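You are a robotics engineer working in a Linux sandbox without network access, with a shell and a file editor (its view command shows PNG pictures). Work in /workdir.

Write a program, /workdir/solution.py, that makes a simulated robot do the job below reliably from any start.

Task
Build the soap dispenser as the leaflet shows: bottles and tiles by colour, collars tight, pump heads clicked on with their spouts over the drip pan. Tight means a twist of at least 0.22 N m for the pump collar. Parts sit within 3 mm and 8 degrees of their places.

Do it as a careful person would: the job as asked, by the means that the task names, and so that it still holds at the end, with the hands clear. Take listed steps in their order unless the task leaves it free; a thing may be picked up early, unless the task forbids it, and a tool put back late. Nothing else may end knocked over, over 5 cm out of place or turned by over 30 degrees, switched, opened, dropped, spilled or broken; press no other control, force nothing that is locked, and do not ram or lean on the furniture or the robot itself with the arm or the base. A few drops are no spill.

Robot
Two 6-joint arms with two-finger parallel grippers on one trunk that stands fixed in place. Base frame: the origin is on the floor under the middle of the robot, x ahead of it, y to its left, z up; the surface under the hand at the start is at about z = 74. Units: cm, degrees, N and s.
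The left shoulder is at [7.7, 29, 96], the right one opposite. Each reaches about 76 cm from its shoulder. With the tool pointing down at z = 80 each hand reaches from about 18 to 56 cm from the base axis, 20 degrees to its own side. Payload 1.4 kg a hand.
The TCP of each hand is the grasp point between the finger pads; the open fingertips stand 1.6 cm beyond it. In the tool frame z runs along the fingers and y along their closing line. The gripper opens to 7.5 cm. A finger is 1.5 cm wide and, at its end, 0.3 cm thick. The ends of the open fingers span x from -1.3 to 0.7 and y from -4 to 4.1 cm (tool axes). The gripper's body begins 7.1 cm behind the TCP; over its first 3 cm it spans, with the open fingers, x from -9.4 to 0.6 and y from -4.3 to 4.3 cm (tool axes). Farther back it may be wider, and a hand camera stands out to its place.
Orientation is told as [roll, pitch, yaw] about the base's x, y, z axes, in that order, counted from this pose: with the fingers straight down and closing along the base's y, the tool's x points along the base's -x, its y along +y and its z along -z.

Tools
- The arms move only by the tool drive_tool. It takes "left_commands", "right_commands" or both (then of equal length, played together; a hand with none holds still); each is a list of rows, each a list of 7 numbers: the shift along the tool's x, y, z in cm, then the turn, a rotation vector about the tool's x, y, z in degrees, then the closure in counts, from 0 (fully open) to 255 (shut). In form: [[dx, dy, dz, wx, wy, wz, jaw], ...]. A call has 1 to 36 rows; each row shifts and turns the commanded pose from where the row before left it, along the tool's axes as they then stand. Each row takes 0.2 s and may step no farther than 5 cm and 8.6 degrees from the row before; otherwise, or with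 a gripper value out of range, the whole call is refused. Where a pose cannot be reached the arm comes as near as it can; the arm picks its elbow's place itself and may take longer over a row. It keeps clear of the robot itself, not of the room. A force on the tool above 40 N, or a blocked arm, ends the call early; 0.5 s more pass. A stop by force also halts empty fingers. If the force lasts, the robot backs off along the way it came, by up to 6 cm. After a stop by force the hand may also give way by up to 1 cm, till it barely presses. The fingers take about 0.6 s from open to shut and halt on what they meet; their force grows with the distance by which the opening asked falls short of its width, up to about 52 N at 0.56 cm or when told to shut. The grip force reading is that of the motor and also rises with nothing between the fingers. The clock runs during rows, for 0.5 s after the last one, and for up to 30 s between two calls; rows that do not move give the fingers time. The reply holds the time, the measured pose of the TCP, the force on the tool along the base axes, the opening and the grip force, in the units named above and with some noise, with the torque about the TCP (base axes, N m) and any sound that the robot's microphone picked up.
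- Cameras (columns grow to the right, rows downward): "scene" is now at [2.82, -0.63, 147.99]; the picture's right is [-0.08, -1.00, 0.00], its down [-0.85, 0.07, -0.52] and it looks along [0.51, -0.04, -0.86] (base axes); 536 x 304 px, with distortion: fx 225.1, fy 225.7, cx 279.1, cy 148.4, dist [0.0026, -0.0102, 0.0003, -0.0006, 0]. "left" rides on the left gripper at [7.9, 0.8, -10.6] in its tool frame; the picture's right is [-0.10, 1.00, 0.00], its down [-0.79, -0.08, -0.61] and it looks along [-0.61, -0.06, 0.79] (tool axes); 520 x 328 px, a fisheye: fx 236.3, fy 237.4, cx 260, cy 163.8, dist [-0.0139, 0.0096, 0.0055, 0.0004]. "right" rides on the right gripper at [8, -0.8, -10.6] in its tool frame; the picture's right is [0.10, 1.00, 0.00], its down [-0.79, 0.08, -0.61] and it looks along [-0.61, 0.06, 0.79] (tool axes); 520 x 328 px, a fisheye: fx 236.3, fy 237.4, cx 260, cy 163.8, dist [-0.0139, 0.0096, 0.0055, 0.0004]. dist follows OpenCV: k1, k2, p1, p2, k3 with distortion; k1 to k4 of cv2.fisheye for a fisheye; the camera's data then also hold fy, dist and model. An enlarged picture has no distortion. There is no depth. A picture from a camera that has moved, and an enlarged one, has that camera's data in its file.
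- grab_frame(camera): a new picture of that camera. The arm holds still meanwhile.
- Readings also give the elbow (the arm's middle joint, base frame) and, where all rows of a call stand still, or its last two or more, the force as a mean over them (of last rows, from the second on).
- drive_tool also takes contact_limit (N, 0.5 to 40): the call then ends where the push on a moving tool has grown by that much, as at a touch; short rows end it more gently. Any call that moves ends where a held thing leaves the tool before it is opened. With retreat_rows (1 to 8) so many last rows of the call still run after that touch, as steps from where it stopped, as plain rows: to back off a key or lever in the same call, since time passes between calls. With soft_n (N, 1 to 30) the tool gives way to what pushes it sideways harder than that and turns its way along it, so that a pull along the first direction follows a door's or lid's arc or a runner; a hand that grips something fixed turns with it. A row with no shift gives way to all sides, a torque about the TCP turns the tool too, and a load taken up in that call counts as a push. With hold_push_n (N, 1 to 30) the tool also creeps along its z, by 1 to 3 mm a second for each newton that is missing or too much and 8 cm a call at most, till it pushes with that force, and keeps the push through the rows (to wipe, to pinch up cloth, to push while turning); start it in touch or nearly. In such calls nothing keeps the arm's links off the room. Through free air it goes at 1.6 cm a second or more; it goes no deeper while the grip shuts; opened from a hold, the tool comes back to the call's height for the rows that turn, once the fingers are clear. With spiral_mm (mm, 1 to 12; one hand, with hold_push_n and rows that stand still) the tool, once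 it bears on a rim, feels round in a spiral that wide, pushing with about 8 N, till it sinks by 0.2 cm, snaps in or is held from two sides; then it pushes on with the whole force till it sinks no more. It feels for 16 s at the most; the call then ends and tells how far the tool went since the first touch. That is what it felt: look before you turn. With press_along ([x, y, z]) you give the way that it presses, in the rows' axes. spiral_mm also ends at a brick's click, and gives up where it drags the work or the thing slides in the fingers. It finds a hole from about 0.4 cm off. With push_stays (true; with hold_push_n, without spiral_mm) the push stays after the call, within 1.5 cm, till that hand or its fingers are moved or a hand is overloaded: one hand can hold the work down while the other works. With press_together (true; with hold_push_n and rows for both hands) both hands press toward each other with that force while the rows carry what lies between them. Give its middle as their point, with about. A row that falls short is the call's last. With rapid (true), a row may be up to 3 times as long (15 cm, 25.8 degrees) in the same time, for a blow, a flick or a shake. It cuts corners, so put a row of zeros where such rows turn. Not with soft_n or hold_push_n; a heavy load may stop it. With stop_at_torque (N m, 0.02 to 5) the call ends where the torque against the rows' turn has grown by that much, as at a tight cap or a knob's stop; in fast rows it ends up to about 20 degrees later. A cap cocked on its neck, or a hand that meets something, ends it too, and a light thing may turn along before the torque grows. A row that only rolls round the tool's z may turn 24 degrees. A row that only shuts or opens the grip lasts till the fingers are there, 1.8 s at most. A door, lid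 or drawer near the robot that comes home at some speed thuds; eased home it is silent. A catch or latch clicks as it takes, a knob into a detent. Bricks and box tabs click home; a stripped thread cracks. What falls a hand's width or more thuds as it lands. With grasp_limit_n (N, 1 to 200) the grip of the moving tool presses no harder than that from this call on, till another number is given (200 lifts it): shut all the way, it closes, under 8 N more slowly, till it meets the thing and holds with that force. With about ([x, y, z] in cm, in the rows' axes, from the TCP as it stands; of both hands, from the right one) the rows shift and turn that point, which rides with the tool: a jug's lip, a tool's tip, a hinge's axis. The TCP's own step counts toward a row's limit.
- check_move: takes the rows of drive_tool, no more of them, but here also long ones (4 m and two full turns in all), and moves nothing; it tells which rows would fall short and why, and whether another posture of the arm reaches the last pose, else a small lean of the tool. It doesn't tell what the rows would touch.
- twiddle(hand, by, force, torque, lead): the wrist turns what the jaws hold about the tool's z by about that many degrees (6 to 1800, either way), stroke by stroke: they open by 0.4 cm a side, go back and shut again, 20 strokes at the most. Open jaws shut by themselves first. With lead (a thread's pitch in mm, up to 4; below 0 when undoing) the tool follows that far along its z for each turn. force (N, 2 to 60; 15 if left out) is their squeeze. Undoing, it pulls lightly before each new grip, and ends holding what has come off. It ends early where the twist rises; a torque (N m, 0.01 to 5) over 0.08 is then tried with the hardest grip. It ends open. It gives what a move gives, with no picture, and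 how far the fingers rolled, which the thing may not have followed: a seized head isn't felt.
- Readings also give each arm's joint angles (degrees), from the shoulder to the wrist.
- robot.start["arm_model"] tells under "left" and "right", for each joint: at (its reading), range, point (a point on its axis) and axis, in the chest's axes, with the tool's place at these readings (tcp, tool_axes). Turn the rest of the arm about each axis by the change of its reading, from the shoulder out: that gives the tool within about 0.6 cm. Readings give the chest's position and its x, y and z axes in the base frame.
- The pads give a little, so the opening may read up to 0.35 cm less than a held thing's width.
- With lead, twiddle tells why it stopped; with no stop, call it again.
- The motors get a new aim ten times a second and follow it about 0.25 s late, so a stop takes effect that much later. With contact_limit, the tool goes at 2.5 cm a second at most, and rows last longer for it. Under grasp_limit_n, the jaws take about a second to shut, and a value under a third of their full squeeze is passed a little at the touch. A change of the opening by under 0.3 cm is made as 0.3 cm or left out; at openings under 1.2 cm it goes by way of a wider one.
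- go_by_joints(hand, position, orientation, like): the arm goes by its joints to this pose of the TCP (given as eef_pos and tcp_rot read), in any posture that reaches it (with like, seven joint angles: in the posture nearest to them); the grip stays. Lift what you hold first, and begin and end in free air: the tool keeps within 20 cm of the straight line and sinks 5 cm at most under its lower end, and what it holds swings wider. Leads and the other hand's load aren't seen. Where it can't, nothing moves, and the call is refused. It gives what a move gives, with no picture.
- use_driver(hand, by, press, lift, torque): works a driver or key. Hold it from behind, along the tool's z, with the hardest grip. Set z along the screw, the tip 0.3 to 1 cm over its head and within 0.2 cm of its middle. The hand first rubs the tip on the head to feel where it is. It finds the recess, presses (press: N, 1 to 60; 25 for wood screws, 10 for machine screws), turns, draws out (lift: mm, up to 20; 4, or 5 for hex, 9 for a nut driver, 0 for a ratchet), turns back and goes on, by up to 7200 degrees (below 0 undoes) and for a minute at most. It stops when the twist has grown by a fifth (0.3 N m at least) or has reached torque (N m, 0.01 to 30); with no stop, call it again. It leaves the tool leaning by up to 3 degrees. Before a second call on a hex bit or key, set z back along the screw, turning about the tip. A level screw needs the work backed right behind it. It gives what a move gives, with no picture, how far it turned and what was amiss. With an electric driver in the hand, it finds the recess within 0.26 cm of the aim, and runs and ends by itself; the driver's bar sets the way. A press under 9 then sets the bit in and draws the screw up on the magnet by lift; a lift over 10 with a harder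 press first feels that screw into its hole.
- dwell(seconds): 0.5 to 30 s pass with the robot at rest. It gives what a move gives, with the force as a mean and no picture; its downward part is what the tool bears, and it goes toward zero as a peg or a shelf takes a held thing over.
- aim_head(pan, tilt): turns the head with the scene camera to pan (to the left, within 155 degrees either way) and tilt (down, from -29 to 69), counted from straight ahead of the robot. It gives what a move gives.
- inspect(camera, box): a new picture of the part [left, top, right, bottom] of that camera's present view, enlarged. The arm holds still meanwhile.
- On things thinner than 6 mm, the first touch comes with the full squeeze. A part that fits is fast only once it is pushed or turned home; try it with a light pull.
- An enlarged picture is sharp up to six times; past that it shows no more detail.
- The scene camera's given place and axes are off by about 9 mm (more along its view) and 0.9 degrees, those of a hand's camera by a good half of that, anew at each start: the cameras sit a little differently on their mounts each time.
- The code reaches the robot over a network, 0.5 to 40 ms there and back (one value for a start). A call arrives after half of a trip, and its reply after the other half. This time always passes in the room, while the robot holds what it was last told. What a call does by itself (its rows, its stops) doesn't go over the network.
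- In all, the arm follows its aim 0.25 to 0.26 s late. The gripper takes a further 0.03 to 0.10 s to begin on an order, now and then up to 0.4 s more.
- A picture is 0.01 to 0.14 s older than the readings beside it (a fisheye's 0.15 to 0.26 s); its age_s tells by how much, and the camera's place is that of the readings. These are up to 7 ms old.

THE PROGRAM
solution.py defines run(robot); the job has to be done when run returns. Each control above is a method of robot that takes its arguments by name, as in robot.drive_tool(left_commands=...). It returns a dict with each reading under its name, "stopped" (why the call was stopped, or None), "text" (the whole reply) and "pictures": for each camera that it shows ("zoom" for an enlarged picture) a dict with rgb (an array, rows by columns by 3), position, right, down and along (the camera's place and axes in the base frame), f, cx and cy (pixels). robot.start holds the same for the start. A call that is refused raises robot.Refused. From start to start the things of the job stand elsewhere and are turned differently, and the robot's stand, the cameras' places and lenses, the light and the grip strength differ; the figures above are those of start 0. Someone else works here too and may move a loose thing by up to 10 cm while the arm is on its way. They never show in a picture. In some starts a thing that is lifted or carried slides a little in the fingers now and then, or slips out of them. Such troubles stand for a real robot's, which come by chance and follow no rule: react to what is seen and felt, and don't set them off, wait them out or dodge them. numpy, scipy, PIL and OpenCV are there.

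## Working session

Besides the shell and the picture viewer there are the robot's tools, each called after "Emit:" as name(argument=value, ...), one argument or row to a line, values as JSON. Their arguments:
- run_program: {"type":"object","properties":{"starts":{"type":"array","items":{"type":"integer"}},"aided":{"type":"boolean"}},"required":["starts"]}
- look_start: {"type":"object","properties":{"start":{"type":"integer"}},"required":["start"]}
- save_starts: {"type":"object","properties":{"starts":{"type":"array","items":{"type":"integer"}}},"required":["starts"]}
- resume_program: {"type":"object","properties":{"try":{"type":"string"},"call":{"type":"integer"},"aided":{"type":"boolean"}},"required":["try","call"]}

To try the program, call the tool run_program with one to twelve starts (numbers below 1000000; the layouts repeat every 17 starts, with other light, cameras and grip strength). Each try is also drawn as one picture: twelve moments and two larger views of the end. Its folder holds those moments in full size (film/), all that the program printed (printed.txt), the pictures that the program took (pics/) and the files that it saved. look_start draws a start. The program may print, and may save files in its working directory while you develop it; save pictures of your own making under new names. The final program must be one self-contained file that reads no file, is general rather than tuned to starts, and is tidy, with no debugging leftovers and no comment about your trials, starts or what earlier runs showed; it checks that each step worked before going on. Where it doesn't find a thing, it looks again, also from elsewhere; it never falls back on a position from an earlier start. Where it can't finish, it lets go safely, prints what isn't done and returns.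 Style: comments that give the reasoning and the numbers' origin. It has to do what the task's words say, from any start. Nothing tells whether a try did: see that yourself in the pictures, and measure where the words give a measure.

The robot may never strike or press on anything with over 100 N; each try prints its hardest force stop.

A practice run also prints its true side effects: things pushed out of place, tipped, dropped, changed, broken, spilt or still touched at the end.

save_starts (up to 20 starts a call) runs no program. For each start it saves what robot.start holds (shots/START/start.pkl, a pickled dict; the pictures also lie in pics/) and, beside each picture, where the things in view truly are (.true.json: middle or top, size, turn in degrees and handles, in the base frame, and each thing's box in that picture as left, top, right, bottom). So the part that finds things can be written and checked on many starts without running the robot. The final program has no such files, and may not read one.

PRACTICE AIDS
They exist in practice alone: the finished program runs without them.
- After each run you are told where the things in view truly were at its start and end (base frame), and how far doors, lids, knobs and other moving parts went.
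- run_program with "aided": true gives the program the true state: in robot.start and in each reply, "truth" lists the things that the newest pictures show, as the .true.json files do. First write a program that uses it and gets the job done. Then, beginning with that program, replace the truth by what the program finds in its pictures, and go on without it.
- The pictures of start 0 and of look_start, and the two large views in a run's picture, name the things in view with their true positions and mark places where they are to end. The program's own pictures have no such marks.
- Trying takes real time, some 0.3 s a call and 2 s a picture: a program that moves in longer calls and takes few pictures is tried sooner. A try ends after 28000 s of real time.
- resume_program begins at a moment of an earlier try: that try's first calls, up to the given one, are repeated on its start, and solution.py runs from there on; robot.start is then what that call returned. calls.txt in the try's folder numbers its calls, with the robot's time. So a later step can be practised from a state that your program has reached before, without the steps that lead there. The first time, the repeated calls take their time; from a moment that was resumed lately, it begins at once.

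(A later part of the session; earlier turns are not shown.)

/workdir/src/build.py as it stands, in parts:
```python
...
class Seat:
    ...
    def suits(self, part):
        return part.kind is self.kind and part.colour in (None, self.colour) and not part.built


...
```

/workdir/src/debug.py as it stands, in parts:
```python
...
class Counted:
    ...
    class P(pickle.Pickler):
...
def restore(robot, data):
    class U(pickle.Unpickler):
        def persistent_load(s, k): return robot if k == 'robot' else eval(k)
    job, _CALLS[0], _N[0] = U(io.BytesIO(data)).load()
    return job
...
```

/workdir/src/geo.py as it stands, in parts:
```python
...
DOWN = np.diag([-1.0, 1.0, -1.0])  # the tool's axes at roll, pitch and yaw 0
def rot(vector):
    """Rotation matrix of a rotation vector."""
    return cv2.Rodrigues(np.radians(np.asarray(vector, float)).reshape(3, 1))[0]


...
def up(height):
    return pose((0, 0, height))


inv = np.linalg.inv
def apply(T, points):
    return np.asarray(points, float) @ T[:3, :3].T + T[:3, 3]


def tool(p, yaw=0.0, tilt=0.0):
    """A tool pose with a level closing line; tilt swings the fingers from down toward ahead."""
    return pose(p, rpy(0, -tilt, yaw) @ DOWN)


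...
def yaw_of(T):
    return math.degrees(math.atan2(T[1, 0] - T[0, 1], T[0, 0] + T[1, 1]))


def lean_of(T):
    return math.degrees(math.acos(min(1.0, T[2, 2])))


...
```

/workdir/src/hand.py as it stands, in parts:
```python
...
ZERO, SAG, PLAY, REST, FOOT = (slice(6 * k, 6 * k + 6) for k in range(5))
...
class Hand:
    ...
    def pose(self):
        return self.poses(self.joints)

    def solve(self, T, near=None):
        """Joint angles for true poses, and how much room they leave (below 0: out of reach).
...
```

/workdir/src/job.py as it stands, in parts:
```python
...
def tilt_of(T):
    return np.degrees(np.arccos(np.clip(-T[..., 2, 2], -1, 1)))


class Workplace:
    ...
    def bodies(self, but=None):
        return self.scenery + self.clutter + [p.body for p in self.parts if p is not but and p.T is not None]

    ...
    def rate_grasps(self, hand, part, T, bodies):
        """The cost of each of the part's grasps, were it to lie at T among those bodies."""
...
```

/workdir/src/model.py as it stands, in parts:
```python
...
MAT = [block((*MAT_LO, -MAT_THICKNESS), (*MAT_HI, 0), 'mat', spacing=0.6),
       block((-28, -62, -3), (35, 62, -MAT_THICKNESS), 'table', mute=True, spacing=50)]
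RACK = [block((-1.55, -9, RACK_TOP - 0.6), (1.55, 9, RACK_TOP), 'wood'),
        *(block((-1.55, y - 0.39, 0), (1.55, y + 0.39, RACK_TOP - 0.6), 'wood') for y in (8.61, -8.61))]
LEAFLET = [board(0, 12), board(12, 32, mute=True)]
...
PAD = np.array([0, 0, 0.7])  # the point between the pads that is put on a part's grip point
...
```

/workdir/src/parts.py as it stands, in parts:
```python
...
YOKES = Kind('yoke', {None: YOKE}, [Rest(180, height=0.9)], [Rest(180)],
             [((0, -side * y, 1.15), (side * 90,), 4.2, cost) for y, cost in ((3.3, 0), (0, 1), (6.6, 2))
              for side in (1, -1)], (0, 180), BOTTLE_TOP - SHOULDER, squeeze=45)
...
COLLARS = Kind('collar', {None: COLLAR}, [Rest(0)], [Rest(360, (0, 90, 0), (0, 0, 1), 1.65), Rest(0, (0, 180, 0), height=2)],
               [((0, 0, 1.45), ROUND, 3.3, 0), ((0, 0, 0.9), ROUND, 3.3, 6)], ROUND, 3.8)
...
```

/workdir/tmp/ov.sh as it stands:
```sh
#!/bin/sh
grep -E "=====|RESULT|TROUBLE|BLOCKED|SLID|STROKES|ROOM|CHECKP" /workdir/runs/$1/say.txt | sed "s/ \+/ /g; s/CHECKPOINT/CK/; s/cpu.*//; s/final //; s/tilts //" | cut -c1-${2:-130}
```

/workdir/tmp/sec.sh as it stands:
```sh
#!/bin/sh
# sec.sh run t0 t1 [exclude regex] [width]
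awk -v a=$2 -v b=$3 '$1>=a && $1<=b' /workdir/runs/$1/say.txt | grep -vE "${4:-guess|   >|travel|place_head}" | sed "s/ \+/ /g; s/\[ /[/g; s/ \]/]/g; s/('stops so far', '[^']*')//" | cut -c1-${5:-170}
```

View /workdir/tmp/m.jpg

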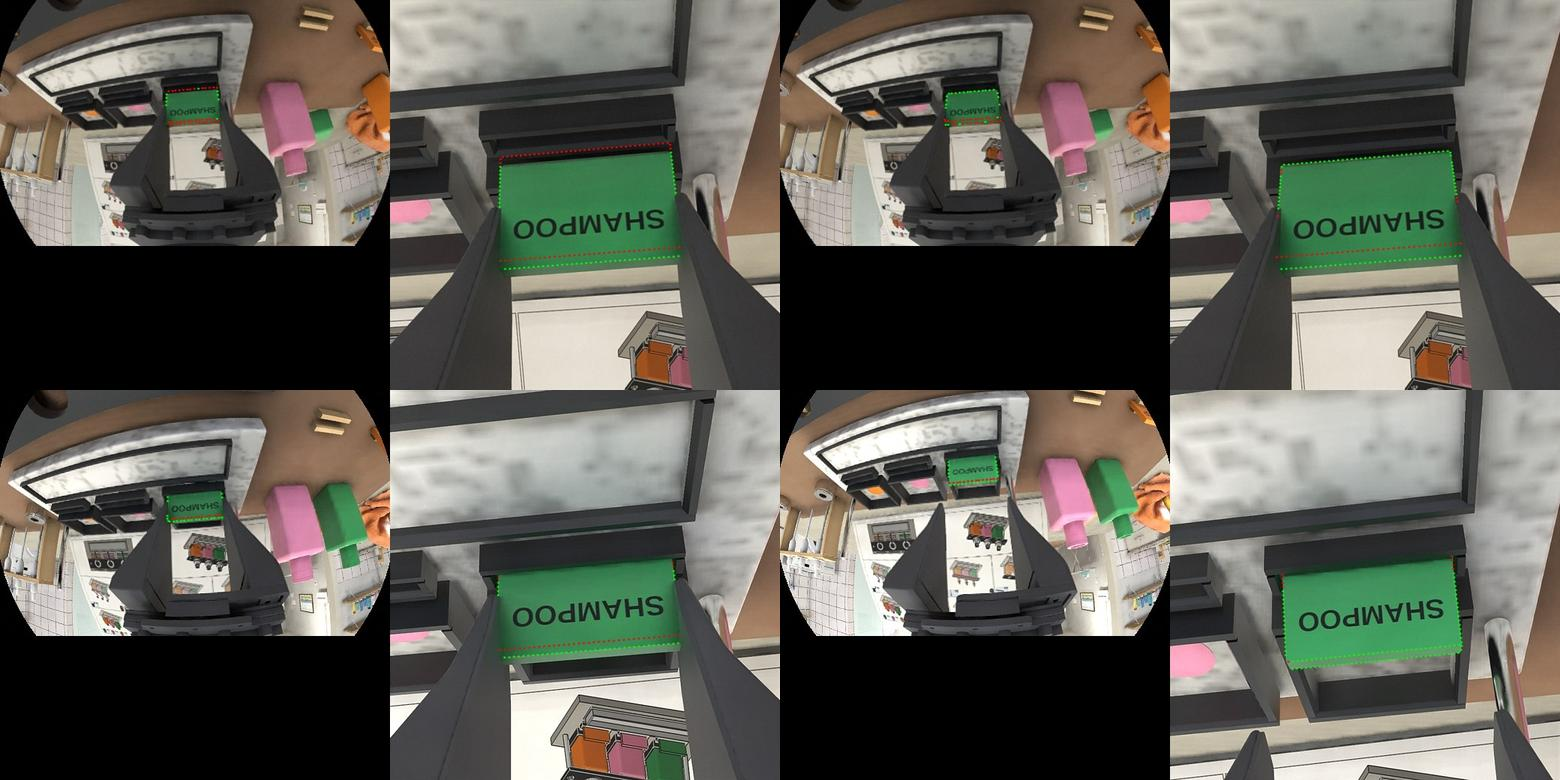

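```bash
cd /workdir && for s in 1 14 3 0; do echo == $s; grep -E "fit .* tile" runs/021_start$s/say.txt | sed "s/ \+/ /g; s/\[ /[/g" | awk 'NR%2==1' | sed 's/\] \[[^]]*\]/]/' | cut -c1-100 | awk '{k=$3; c[k]++; if (c[k]<=5) print}' ; done 2>&1 | head -64; python3 -c "
import json
for s in (0,1,2,14): print([(t['name'],t['size'],t['foot_top_z']) for t in json.load(open(f'shots/{s}/pics/000_scene.true.json'))['things'] if 'tile' in t['name']])"
```

```text
== 1
74 fit green tile [-0.19 0.12 0.03 0. -0.06 0.31] sup 0.9 score 0.77 171 [f014]
76 fit green tile [-0.07 0.04 -0.2 -0.04 -0.07 0.11] sup 0.96 score 0.61 118 [f017]
78 fit green tile [0.02 0. -0.01 -0.01 -0.01 0.12] sup 0.97 score 0.66 117 [f020]
84 fit green tile [-0.06 -0. -0.06 0.03 0. -0.01] sup 0.63 score 0.4 73 [f023]
86 fit green tile [-0.06 0. -0.06 0.02 0.03 -0.01] sup 0.54 score 0.34 75 [f026]
151 fit pink tile [-0.04 0.44 -0.02 -0.03 -0.08 0.41] sup 0.99 score 0.9 166 [f089]
153 fit pink tile [-0.09 0.05 0. 0.01 -0.02 0.12] sup 0.99 score 0.86 176 [f092]
162 fit pink tile [0.09 -0. -0. 0.11 -0.38 0.18] sup 0.9 score 0.75 153 [f095]
164 fit pink tile [0.08 0. 0.02 0.11 -0.46 0.16] sup 0.99 score 0.76 187 [f098]
166 fit pink tile [0.08 -0. 0.01 0.12 -0.45 0.16] sup 0.95 score 0.76 178 [f101]
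176 fit orange tile [0.05 0.06 -0.14 -0.08 -0.17 0.2 ] sup 1.0 score 0.85 170 [f110]
179 fit orange tile [0.06 0.01 -0. -0.01 -0. 0.12] sup 0.91 score 0.74 149 [f113]
187 fit orange tile [0.04 -0. 0.07 -0.04 -0.06 -0.08] sup 0.65 score 0.43 78 [f116]
189 fit orange tile [-0.06 -0. -0.03 0.09 -0.16 0.08] sup 0.81 score 0.53 115 [f119]
191 fit orange tile [-0.06 -0. -0.03 0.11 -0.22 0.09] sup 0.82 score 0.52 115 [f122]
== 14
72 fit green tile [-0.08 0.23 0.09 0.08 0.01 -0.33] sup 0.89 score 0.75 168 [f014]
74 fit green tile [-0.15 0.05 -0.21 -0.04 -0.07 0.15] sup 0.92 score 0.57 111 [f017]
80 fit green tile [-0.06 0. -0.07 0.04 0.04 0.04] sup 0.69 score 0.42 65 [f020]
82 fit green tile [-0.06 -0. -0.07 0.04 0.01 0.07] sup 0.5 score 0.34 68 [f023]
84 fit green tile [0. 0. -0.01 -0.02 -0.08 -0.01] sup 0.94 score 0.61 130 [f026]
181 fit pink tile [-0.06 0.44 0.1 0.14 0.02 0.11] sup 0.95 score 0.79 167 [f143]
183 fit pink tile [-0.11 0.04 -0.02 -0. -0.03 0.05] sup 0.93 score 0.82 180 [f146]
191 fit pink tile [0.08 -0. 0.02 0.09 -0.58 0.02] sup 0.94 score 0.71 140 [f149]
193 fit pink tile [0.08 0.01 0.02 0.06 -0.54 -0.01] sup 0.99 score 0.78 180 [f152]
195 fit pink tile [0.09 -0. 0.02 0.03 -0.09 -0.07] sup 0.89 score 0.78 111 [f155]
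203 fit orange tile [-0.13 0.14 -0.09 -0.1 -0.11 0.53] sup 1.0 score 0.88 167 [f161]
206 fit orange tile [0.13 -0.04 -0.02 -0. -0.01 -0.06] sup 0.98 score 0.62 169 [f164]
214 fit orange tile [-0.08 0. -0.03 0.16 -0.67 0.67] sup 0.9 score 0.53 141 [f167]
216 fit orange tile [-0.07 0.01 -0.04 0.17 -0.72 0.62] sup 0.99 score 0.66 172 [f170]
218 fit orange tile [-0.08 0.01 -0.03 0.18 -0.76 0.61] sup 0.99 score 0.67 177 [f173]
== 3
69 fit green tile [-0.08 0.14 -0.04 -0.07 -0.09 0.07] sup 0.99 score 0.83 166 [f014]
71 fit green tile [-0.06 0.06 0.03 -0.01 0.02 0.06] sup 0.93 score 0.53 125 [f017]
78 fit green tile [-0.06 -0.01 -0. -0.03 -0.44 -0.26] sup 0.94 score 0.49 124 [f020]
80 fit green tile [-0.05 -0.01 -0.01 -0.01 -0.58 -0.25] sup 0.96 score 0.54 150 [f023]
82 fit green tile [-0.05 -0.01 -0.03 -0. -0.57 -0.2 ] sup 0.97 score 0.55 124 [f026]
92 fit pink tile [0.32 -0. -0.22 -0.14 -0.28 -0.1 ] sup 1.0 score 0.76 163 [f035]
94 fit pink tile [0.04 0. 0.02 -0. 0.01 0.11] sup 0.99 score 0.83 165 [f038]
102 fit pink tile [0.08 -0. 0.04 -0. -0.45 -0.17] sup 0.99 score 0.82 186 [f041]
104 fit pink tile [0.08 -0. 0.04 -0.01 -0.44 -0.15] sup 0.99 score 0.78 169 [f044]
106 fit pink tile [0.08 -0. 0.04 -0.01 -0.49 -0.13] sup 0.98 score 0.76 168 [f047]
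116 fit orange tile [0.19 0.09 -0.2 -0.06 -0.24 0.45] sup 1.0 score 0.73 168 [f056]
118 fit orange tile [-0.03 0.04 0.04 -0.01 0. 0.01] sup 0.87 score 0.67 118 [f059]
126 fit orange tile [-0.06 -0.01 -0.02 -0.04 -0.34 -0.24] sup 0.86 score 0.52 132 [f062]
128 fit orange tile [-0.05 -0.01 -0.03 -0.08 -0.26 -0.31] sup 0.88 score 0.54 136 [f065]
130 fit orange tile [-0.06 -0.01 -0.02 -0.1 -0.37 -0.29] sup 0.85 score 0.51 137 [f068]
== 0
74 fit green tile [-0.15 0.22 0.09 0.09 -0.02 0.14] sup 0.89 score 0.79 168 [f014]
76 fit green tile [-0.08 0.02 -0.03 -0.01 -0.01 0. ] sup 0.9 score 0.62 153 [f017]
82 fit green tile [-0.09 -0. -0.04 0.04 -0.45 -0.08] sup 0.93 score 0.57 137 [f020]
84 fit green tile [-0.09 -0. -0.08 -0.03 -0.48 -0.12] sup 0.97 score 0.58 163 [f023]
86 fit green tile [-0.1 -0. -0.05 0.03 -0.66 -0.07] sup 0.96 score 0.62 152 [f026]
97 fit pink tile [-0.03 0.52 0.1 0.08 -0.01 0.05] sup 0.9 score 0.82 161 [f035]
99 fit pink tile [-0.06 -0.02 -0.04 -0.03 -0.04 0.04] sup 0.91 score 0.79 174 [f038]
107 fit pink tile [-0.15 -0. -0.08 0.05 -0.79 0.08] sup 0.99 score 0.77 154 [f041]
109 fit pink tile [-0.15 0. -0.09 0.05 -0.86 0.08] sup 1.0 score 0.74 177 [f044]
112 fit pink tile [-0.15 -0. -0.08 0.05 -0.97 0.11] sup 0.91 score 0.7 158 [f047]
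128 fit orange tile [-0.14 0.23 -0.11 -0.16 -0.11 0.88] sup 1.0 score 0.89 169 [f065]
130 fit orange tile [0.22 -0.08 -0.16 -0.01 -0.04 -0.19] sup 0.99 score 0.62 120 [f068]
132 fit orange tile [0.04 -0.01 -0.02 0. -0. -0.14] sup 0.98 score 0.66 117 [f071]
140 fit orange tile [-0.08 -0.01 -0.07 -0.01 0.03 -0.12] sup 0.71 score 0.45 86 [f074]
142 fit orange tile [-0.07 -0.01 -0.08 0.03 0.01 -0.09] sup 0.53 score 0.36 75 [f077]
[('green name tile', [4.4, 0.5, 3.0], [74.9, 77.9]), ('pink name tile', [4.4, 0.5, 3.0], [74.9, 77.9]), ('orange name tile', [4.4, 0.5, 3.0], [74.9, 77.9])]
[('green name tile', [4.4, 0.5, 3.0], [74.9, 77.9]), ('pink name tile', [4.4, 0.5, 3.0], [74.9, 77.9]), ('orange name tile', [4.4, 0.5, 3.0], [74.9, 77.9])]
[('green name tile', [4.4, 0.5, 3.0], [74.9, 77.9]), ('pink name tile', [4.4, 0.5, 3.0], [74.9, 77.9]), ('orange name tile', [4.4, 0.5, 3.0], [74.9, 77.9])]
[('green name tile', [4.4, 0.5, 3.0], [74.9, 77.9]), ('pink name tile', [4.4, 0.5, 3.0], [74.9, 77.9]), ('orange name tile', [4.4, 0.5, 3.0], [74.9, 77.9])]
```

```bash
cd /workdir && python3 - <<'EOF'
import cv2,numpy as np
ims=[]
for r,n in (('021_start14',14),('021_start14',17),('021_start14',23),('021_start3',14),('021_start3',17),('021_start3',23)):
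    im=cv2.imread(f'runs/{r}/f{n:03d}.jpg')[:,520:]
    ims.append(cv2.resize(im[130:400,90:430],None,fx=1.5,fy=1.5,interpolation=cv2.INTER_CUBIC))
cv2.imwrite('tmp/m.jpg',np.vstack([np.hstack(ims[:3]),np.hstack(ims[3:])]))
EOF
```

```text
(no output)
```

View /workdir/tmp/m.jpg

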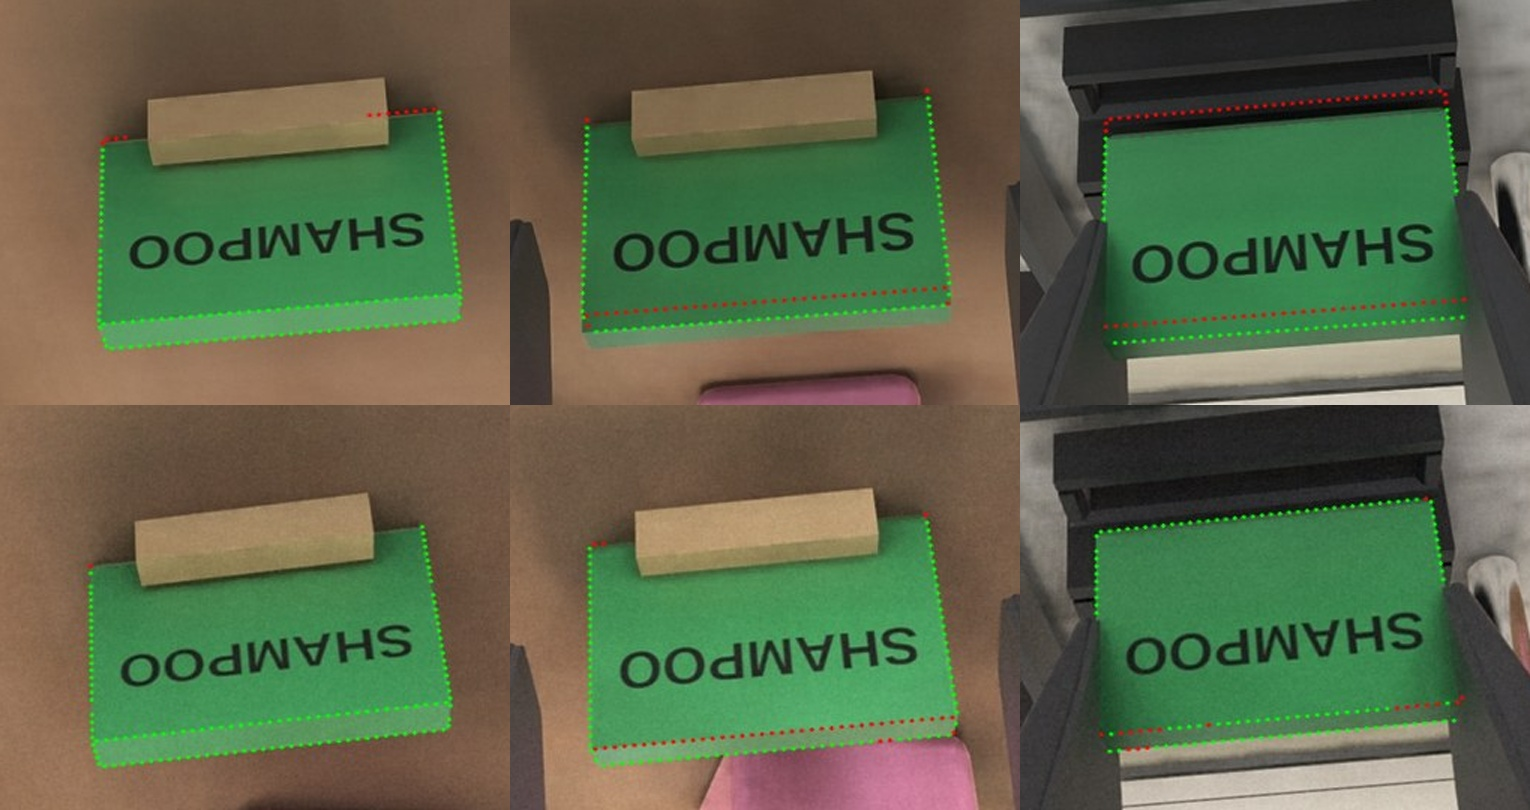

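```bash
cd /workdir && tmp/sec.sh 021_start0 995 1030 "guess|travel|place_head|CHECK|locate|fit " 175 | head -42
```

```text
995 > r 14 [52.25 -11.7 90.23] lag [-0.21 -0.15 1.38] [-0.24 0.02 0.2] F [0.9 0.9 1.8] M [-0.03 -0.01 -0.02] w 3.19 30.0 {'contact_limit': 12} stopped in row 10 (right hand): 
995 felt [-0.21 -0.18 1.43 -0.23 0.05 0.05] seen [-0.18 -0.22 1.47 -0.26 0.02 -0.03] 
995 BLOCKED 1 
995 TRUTH [('pump collar', [52.4, -11.9, 88.7], -164.0, 1), ('pump collar', [52.3, -5.5, 88.0], -162.0, 1)] 
998 > r 6 [52.33 -11.58 93.4] lag [0.1 0.04 -0.23] [0.1 0.16 -0.09] F [-6.31 -2.6 -3.99] M [0.01 0.01 0.] w 3.19 30.3 
999 > r 6 [52.53 -11.55 92.67] lag [0.08 -0.04 -0.35] [-0.3 0.38 -0.4] F [7.42 3.85 0.26] M [-0.05 0.06 -0.03] w 3.19 30.3 
999 align [0.06 -0.04 -0.33 -0.23 0.35 -0.35] 
1002 > r 6 [52.45 -11.53 92.82] lag [-0. -0.01 -0.22] [-0.18 0.36 -0.08] F [6.59 3.43 -0.05] M [-0.04 0. -0.06] w 3.19 31.1 
1002 align [-0.02 -0.02 -0.19 -0.16 0.34 -0.07] 
1002 TRUTH [('pump collar', [52.6, -11.7, 91.2], -164.0, 1), ('pump collar', [52.6, -4.8, 89.4], -160.0, 10)] 
1006 > r 14 [52.54 -11.43 89.] lag [0.1 0.11 0.23] [0.26 -0.16 -0.05] F [3.49 1.33 5.84] M [0.06 0.14 -0.02] w 3.19 30.4 {'contact_limit': 12} 
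1006 felt [0.1 0.11 0.19 0.23 -0.16 -0.03] seen [0.1 0.01 0.23 0.27 0.3 -0.03] 
1007 > r 2 [52.51 -11.44 88.84] lag [0.08 0.08 0.08] [0.16 -0.07 -0.08] F [0.97 0.9 2.87] M [-0.02 0.07 -0.03] w 4.1 0.1 
1009 > r 6 [52.57 -11.41 92.78] lag [0.13 0.16 0.] [0.28 -0.28 -0.05] F [-5.26 -2.23 -1.93] M [-0.02 -0.05 -0.06] w 4.1 0.0 
1009 RESULT collar True [0.39 0.06 0.32 -0.2 3.67 0.71] 
1009 TRUTH [('pump collar', [53.2, -11.6, 87.5], -165.0, 4), ('pump insert', [53.0, -11.6, 83.9], -89.0, 4)] 
1009 TROUBLE orange collar it does not sit right 
1011 > l 3 [26.47 46.68 101.16] lag [-0.59 -0.21 0.13] [0.17 -0.01 0.77] F [-0.24 0.22 0.09] M [0. 0.04 -0.03] w 4.18 0.1 
1012 > r 6 [52.65 -11.49 96.] lag [0.22 0.07 -0.02] [0.28 -0.3 -0.05] F [-6.22 -2.16 -1.72] M [0.02 0.02 -0.06] w 4.1 0.0 
1012 ===== orange collar right final True tilts 24.32 28.0 cost 4.07 [53.01 -11.52 86.25] 
1015 > r 5 [53.21 -11.3 92.5] lag [0.02 0.14 -0.18] [0.49 0.27 0.06] F [7.99 3.38 1.28] M [0.05 0.04 -0.01] w 4.9 0.1 
1015 pick miss [0.05 0.05 3.84] 0.62 
1018 > r 7 [53.32 -11.32 88.73] lag [0.12 0.13 0.08] [-0. -0.47 -0.28] F [-0.25 0.06 1.66] M [-0.02 0.04 -0.03] w 4.9 0.1 
1018 pick miss [0.13 0.18 0.12] 0.47 
1020 > r 6 [53.29 -11.36 88.64] lag [0.1 0.18 0.08] [-0.11 -0.22 -0.04] F [1.63 1.01 1.39] M [0.01 0.01 -0.01] w 4.9 0.2 
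1020 pick miss [0.08 0.12 0.09] 0.17 
1023 > r 2 [53.39 -11.33 88.62] lag [0.19 0.15 0.05] [0.06 -0.1 -0.06] F [-1.17 -0.39 0.13] M [0.02 -0.06 -0.02] w 3.21 30.8 {'grasp_limit_n': 30} 
1025 > r 6 [52.93 -11.39 91.81] lag [-0.29 0.15 -0.31] [0.16 0.8 0.12] F [0.6 0.3 -3.45] M [-0.01 0. 0.] w 3.21 31.1 
1026 > r 7 [52.61 -11.5 93.95] lag [-0.16 -0.07 -0.3] [-0.47 0.64 0.57] F [5.14 2.16 -1.1] M [-0.09 0.03 0.03] w 3.21 31.3 
1029 > r 6 [52.66 -11.64 92.43] lag [-0.08 -0.2 -0.17] [-0.27 0.31 -0.3] F [1.44 0.91 -0.94] M [-0.02 0.03 -0.02] w 3.21 31.0 
1029 align [-0.09 -0.21 -0.18 -0.28 0.31 -0.32] 
```

```bash
cd /workdir && tmp/sec.sh 021_start0 899 994 "guess|travel|place_head|CHECK|locate|fit |align|pick|   > [rl] [2-7] " 195 | sed 's/pump //g' | head -42
```

```text
910 TRUTH [('collar', [52.5, -11.7, 91.6], 105.0, 1), ('collar', [52.5, -5.0, 86.6], -163.0, 0)] 
912 > r 15 [52.82 -11.6 91.74] lag [-0.08 -0.09 3.78] [0.09 -0.17 0.28] F [0.9 0.8 -1.] M [-0.02 -0.02 -0.02] w 3.21 29.9 {'contact_limit': 12} stopped in row 4 (right hand): the force on the too
912 felt [-0.08 -0.09 3.45 0.06 -0.09 0.31] seen [-0.09 -0.11 3.4 0.08 0.01 0.36] 
912 BLOCKED 2 
912 TRUTH [('collar', [52.4, -11.7, 90.7], 105.0, 1), ('collar', [52.5, -5.0, 86.6], -163.0, 0)] 
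915 SLID [0.12 -0. 0.09 -0.07 -1.28 -0.37] 
923 TRUTH [('collar', [52.6, -11.6, 91.8], 104.0, 1), ('collar', [52.5, -5.0, 86.6], -163.0, 0)] 
925 > r 15 [53.04 -11.45 92.76] lag [-0.02 0.1 4.8] [-0.11 -0.22 -0.06] F [-2.1 -1.1 -1.3] M [0.03 -0.01 -0.01] w 3.19 28.7 {'contact_limit': 12} stopped in row 2 (right hand): the force on the t
925 felt [0.04 0.06 4.35 -0.04 -0.21 -0.09] seen [0.04 0.04 4.35 -0.01 -0.19 -0.05] 
925 BLOCKED 3 
925 TRUTH [('collar', [52.6, -11.6, 91.7], 104.0, 1), ('collar', [52.5, -5.0, 86.6], -163.0, 0)] 
926 TROUBLE orange collar it does not go in 
932 > r 21 [44.63 -42.89 80.35] lag [-0.01 -0.1 0.12] [-0.03 0.25 -0.28] F [0.4 -0.21 1.49] M [-0.01 0.06 -0.01] w 3.19 28.4 
942 TRUTH [('collar', [43.4, -43.0, 77.2], 179.0, 1), ('collar', [52.5, -5.0, 86.6], -163.0, 0)] 
944 felt [-0.09 -0.12 -0.04 -0.12 0.07 -0.09] seen [-0.06 -0.07 -0.04 -0.09 0.06 -0.01] 
947 RESULT collar True [-0.14 -0.12 0.03 -0.08 -0.1 -0.03] 
947 TRUTH [('collar', [43.5, -43.0, 75.9], 179.0, 0), ('head', [33.4, -30.4, 75.8], -62.0, 0)] 
949 ===== orange collar right final True tilts 19.91 20.0 cost 4.37 [53.01 -11.52 86.25] 
955 > r 17 [44.07 -42.93 81.04] lag [-0.1 -0.01 -0.1] [0.35 -0.08 0.19] F [2.18 -0.86 -0.33] M [-0.01 0.01 -0.01] w 4.9 0.0 
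965 > r 19 [52.32 -11.65 94.3] lag [-0.35 -0.03 -0.02] [0.25 0.11 0.27] F [5.6 2.48 1.4] M [-0.01 0.04 0.] w 3.19 30.7 
975 TRUTH [('collar', [52.5, -11.8, 91.2], -165.0, 0), ('collar', [52.5, -5.0, 86.6], -163.0, 0)] 
979 > r 14 [52.45 -11.62 88.81] lag [-0.19 -0.12 0.24] [0.14 0.08 0.03] F [3.52 2.42 5.65] M [-0.05 -0.01 -0.04] w 3.19 30.5 {'contact_limit': 12} 
979 felt [-0.2 -0.13 0.14 0.07 0.06 0.03] seen [-0.22 -0.15 0.3 0.25 -1.05 0.07] 
979 BLOCKED 0 
979 TRUTH [('collar', [52.6, -11.7, 87.3], -165.0, 1), ('collar', [52.5, -5.0, 86.6], -163.0, 0)] 
983 SLID [-0.07 -0.01 0.37 -0.12 0.17 0.87] 
992 TRUTH [('collar', [52.4, -11.9, 91.2], -164.0, 1), ('collar', [52.4, -5.0, 89.4], -163.0, 10)] 
```

```bash
cd /workdir && cat >> tmp/load.py <<'EOF'
def ckload(run,n):
    class R: pass
    return restore(R(),open(f'runs/{run}/ck{n}.pkl','rb').read())
def cks(run,word): return [int(l.split()[2]) for l in open(f'runs/{run}/say.txt') if 'CHECKPOINT' in l and word in l]
EOF
cat > tmp/t24.py <<'EOF'
exec(open('tmp/load.py').read())
for run,word,kind in (('021_start8','orange collar',COLLARS),('021_start1','orange collar',COLLARS),('021_start16','yoke',YOKES)):
    job=ckload(run,cks(run,word)[0]); print(run,job.kit[:3,3],yaw_of(job.kit),[ (T[:3,3],yaw_of(T)) for s,T in job.clutter+job.scenery if s is LEAFLET or s is RACK])
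    seat=[s for s in job.seats if s.kind is kind and not s.done][0]
    for p in job.parts:
        if seat.suits(p):
            print(p.T[:3,3],apply(inv(job.kit),p.T[:3,3]),lean_of(p.T),yaw_of(p.T))
            for h in job.hands:
                for name,T,B in (('all',p.T,job.bodies(p)),('nomat',p.T,[b for b in job.bodies(p) if b[0] is not MAT]),('none',p.T,[]),('seat',seat.T,job.bodies(p)),('seat0',seat.T,[])):
                    c=job.rate_grasps(h,p,T,B); P=T@kind.grasps
                    if np.isfinite(c).any(): print('  ',h.name,name,np.isfinite(c).sum(),[(float(apply(kind.grasps[k],PAD)[1].round(1)),round(float(tilt_of(P[k]))),round(yaw_of(P[k]@pose(R=DOWN))),round(float(c[k]),1)) for k in np.argsort(c)[:4] if np.isfinite(c[k])])
EOF
python3 tmp/t24.py
```

```text
021_start8 [51.86 -8.98 74.9 ] 0.4806936082327383 [(array([67.47, -6.99, 74.05]), 2.018168387666421), (array([ 55.09, -34.94,  74.89]), 0.7086275452606474)]
[ 39.78 -47.9   73.95] [-12.41 -38.82  -0.95] 2.5823058571024746 0.07186919381044073
   left seat 17 [(0.0, 48, -60, 1.9), (0.0, 48, -30, 2.0), (0.0, 48, -30, 2.2), (0.0, 54, -15, 2.3)]
   left seat0 28 [(0.0, 48, -45, 1.8), (0.0, 48, -45, 1.8), (0.0, 48, -60, 1.8), (0.0, 48, -30, 1.9)]
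   right nomat 212 [(0.0, 3, -90, 0.1), (0.0, 3, -90, 0.1), (0.0, 3, -75, 0.1), (0.0, 3, -75, 0.1)]
   right none 228 [(0.0, 3, -90, 0.1), (0.0, 3, -90, 0.1), (0.0, 3, -75, 0.1), (0.0, 3, -75, 0.1)]
   right seat 150 [(0.0, 20, 0, 0.3), (0.0, 20, 45, 0.3), (0.0, 20, 60, 0.3), (0.0, 20, 30, 0.3)]
   right seat0 157 [(0.0, 20, 0, 0.3), (0.0, 20, 0, 0.3), (0.0, 20, 45, 0.3), (0.0, 20, 45, 0.3)]
021_start1 [51.65 -6.98 74.9 ] -0.34583730684484826 [(array([64.09, -9.84, 74.  ]), 2.920170513676758), (array([ 54.37, -33.01,  74.9 ]), -0.5885221563489909)]
[ 49.44 -46.    74.06] [ -1.97 -39.04  -0.84] 3.4770564997898603 -0.03571423223641397
   left seat 34 [(0.0, 42, -45, 1.4), (0.0, 42, -60, 1.4), (0.0, 42, -30, 1.4), (0.0, 42, -60, 1.5)]
   left seat0 48 [(0.0, 42, -45, 1.4), (0.0, 42, -45, 1.4), (0.0, 42, -60, 1.4), (0.0, 42, -60, 1.4)]
   right nomat 68 [(0.0, 3, -75, 0.1), (0.0, 3, -75, 0.1), (0.0, 3, -90, 0.1), (0.0, 3, -90, 0.1)]
   right none 217 [(0.0, 3, -75, 0.1), (0.0, 3, -75, 0.1), (0.0, 3, -60, 0.1), (0.0, 3, -60, 0.1)]
   right seat 135 [(0.0, 20, 0, 0.3), (0.0, 20, 45, 0.3), (0.0, 20, 30, 0.3), (0.0, 20, 60, 0.3)]
   right seat0 140 [(0.0, 20, 0, 0.3), (0.0, 20, 0, 0.3), (0.0, 20, 45, 0.3), (0.0, 20, 45, 0.3)]
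021_start16 [57.08  5.91 74.9 ] 0.33102627044072663 [(array([71.25,  1.25, 74.04]), 6.325638458748299), (array([ 60.22, -20.04,  74.89]), 0.46564479163664474)]
[42.5   5.77 75.8 ] [-14.59  -0.06   0.9 ] 0.10508302201685646 0.414648807904539
   left all 27 [(0.0, 0, -90, 0.2), (3.3, 0, -90, 0.2), (6.6, 0, -90, 0.2), (6.6, 10, -90, 0.2)]
   left nomat 30 [(0.0, 0, -90, 0.2), (3.3, 0, -90, 0.2), (6.6, 0, -90, 0.2), (6.6, 10, -90, 0.2)]
   left none 30 [(0.0, 0, -90, 0.2), (3.3, 0, -90, 0.2), (6.6, 0, -90, 0.2), (6.6, 10, -90, 0.2)]
   left seat 2 [(0.0, 60, -90, 4.8), (3.3, 60, -90, 5.4)]
   left seat0 2 [(0.0, 60, -90, 4.8), (3.3, 60, -90, 5.4)]
   right all 20 [(-6.6, 10, 90, 0.2), (-3.3, 10, 90, 0.2), (0.0, 10, 90, 0.2), (0.0, 20, 90, 0.5)]
   right nomat 22 [(-6.6, 10, 90, 0.2), (-3.3, 10, 90, 0.2), (0.0, 10, 90, 0.2), (0.0, 20, 90, 0.5)]
   right none 24 [(-6.6, 10, 90, 0.2), (-3.3, 10, 90, 0.2), (0.0, 10, 90, 0.2), (0.0, 20, 90, 0.5)]
   right seat0 2 [(-6.6, 60, 90, 3.0), (-3.3, 60, 90, 3.5)]
```

```bash
cd /workdir && cat > tmp/t24.py <<'EOF'
exec(open('tmp/load.py').read())
run='021_start16'; job=ckload(run,cks(run,'yoke')[0]); seat=[s for s in job.seats if s.kind is YOKES][0]
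for h,side in zip(job.hands,(-1,1)):
  print(h.name,h.errors[ZERO])
  for roll in (0,5):
    for y in (-3.3,0,3.3,6.6,9):
        row=[]
        for t in (35,42,48,54,60):
            G=seat.T@pose(R=rot([0,-roll,0]))@tool((0,-side*y,1.15),side*90,t)@pose(-PAD)
            r=[h.solve(up(z)@G) for z in (0,3,4.6)]
            row.append('/'.join(f'{x[1]:.1f}' for x in r)+f' e{r[0][0][2]:.0f} {r[0][0][3]:.0f}')
        print(roll,y,' | '.join(row))
EOF
python3 tmp/t24.py
```

```text
left [-0.25  0.    0.04 -3.84 -0.72 -3.97]
0 -3.3 -3.5/-4.1/-4.4 e10 75 | -2.6/-3.0/-3.5 e23 66 | -1.7/-2.4/-2.7 e23 63 | -2.8/-1.3/-1.8 e20 62 | 14.9/7.2/-1.3 e37 48
0 0 -2.9/-3.5/-3.8 e10 78 | -2.1/-2.7/-3.0 e25 68 | -1.2/-2.0/-2.3 e14 71 | 6.5/-1.1/-1.4 e29 61 | 17.1/10.0/3.4 e40 52
0 3.3 -2.4/-3.0/-3.4 e5 83 | -1.5/-2.2/-2.7 e21 73 | -1.0/-1.6/-2.1 e14 76 | 8.9/-1.0/-1.3 e31 65 | 16.5/9.0/1.7 e39 58
0 6.6 -2.0/-2.6/-3.0 e3 87 | -1.3/-2.1/-2.4 e14 80 | -3.3/-1.4/-1.8 e19 77 | 7.6/-1.1/-1.3 e30 70 | 13.0/3.5/-1.1 e35 66
0 9 -1.8/-2.3/-2.8 e23 79 | -1.2/-1.9/-2.2 e14 82 | -6.3/-1.5/-2.5 e16 81 | 4.1/-1.2/-1.5 e27 75 | 7.9/-1.0/-1.2 e30 73
5 -3.3 -2.1/-2.7/-3.0 e4 75 | -1.0/-1.6/-2.2 e14 68 | 13.1/1.2/-1.1 e36 53 | 22.1/15.8/10.9 e45 45 | 28.9/24.5/21.3 e51 37
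5 0 -1.2/-2.0/-2.4 e14 73 | 10.4/-1.0/-1.3 e33 61 | 19.3/11.3/3.9 e42 53 | 25.6/19.9/15.7 e48 47 | 30.7/26.4/23.4 e53 41
5 3.3 6.1/-1.2/-1.8 e29 68 | 16.7/6.5/-1.0 e39 60 | 22.6/15.5/9.8 e45 55 | 27.1/21.5/17.5 e50 51 | 30.2/26.3/23.2 e53 46
5 6.6 13.5/-1.8/-1.2 e36 66 | 19.9/11.2/3.0 e42 62 | 23.8/16.9/11.5 e46 58 | 26.7/21.0/16.8 e49 55 | 28.8/24.1/20.7 e51 53
5 9 16.3/4.5/-1.1 e39 67 | 20.8/12.4/4.9 e43 63 | 23.2/16.3/11.0 e46 61 | 24.8/18.3/14.3 e48 60 | 25.7/19.7/16.0 e49 59
right [ 0.11 -0.09 -0.1  -0.63 -0.21  2.27]
0 -3.3 -5.9/-6.5/-6.8 e2 71 | -4.5/-5.1/-5.4 e9 62 | -3.5/-4.0/-4.0 e22 53 | -2.4/-2.9/-3.1 e23 48 | -1.1/-1.6/-2.0 e14 47
0 0 -4.8/-5.4/-5.6 e2 73 | -3.6/-4.1/-4.4 e6 68 | -2.6/-3.0/-3.4 e4 65 | -1.3/-2.0/-2.3 e17 54 | 11.2/1.4/-1.1 e33 41
0 3.3 -3.8/-4.4/-4.7 e2 76 | -2.7/-3.3/-3.6 e3 73 | -1.7/-2.4/-2.7 e6 68 | 4.4/-1.2/-1.5 e26 54 | 19.6/13.6/8.5 e42 41
0 6.6 -3.0/-3.4/-3.5 e2 79 | -2.0/-2.6/-2.9 e5 75 | -1.0/-1.6/-2.1 e14 68 | 14.1/4.1/-1.1 e36 53 | 24.1/18.8/14.8 e46 43
0 9 -2.4/-3.1/-3.1 e2 81 | -1.3/-2.2/-2.5 e10 74 | 5.6/-1.2/-1.6 e28 64 | 17.7/9.6/1.6 e40 54 | 25.7/20.7/16.9 e48 46
5 -3.3 -4.5/-5.1/-5.4 e8 65 | -3.3/-3.8/-3.9 e22 54 | -2.3/-2.8/-3.1 e22 50 | -1.1/-1.5/-2.0 e14 50 | 16.0/9.5/3.5 e38 32
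5 0 -3.4/-4.0/-4.3 e5 69 | -2.2/-2.8/-3.2 e2 67 | -1.1/-1.7/-2.1 e14 58 | 14.9/6.3/-5.5 e37 41 | 25.6/21.0/17.6 e48 30
5 3.3 -2.4/-3.0/-3.3 e3 73 | -1.1/-1.9/-2.3 e14 64 | 13.3/1.6/-1.1 e35 50 | 23.8/18.0/13.5 e46 40 | 31.6/27.6/24.7 e54 31
5 6.6 -1.3/-2.1/-2.5 e14 70 | 11.6/-7.1/-1.3 e34 57 | 21.9/14.7/8.8 e44 48 | 29.3/24.2/20.6 e51 41 | 33.1/31.5/28.8 e57 33
5 9 3.4/-1.4/-2.0 e25 66 | 18.3/8.8/-1.9 e40 56 | 25.9/19.6/14.8 e48 49 | 31.8/27.0/23.6 e54 42 | 31.8/31.8/30.5 e59 36
```

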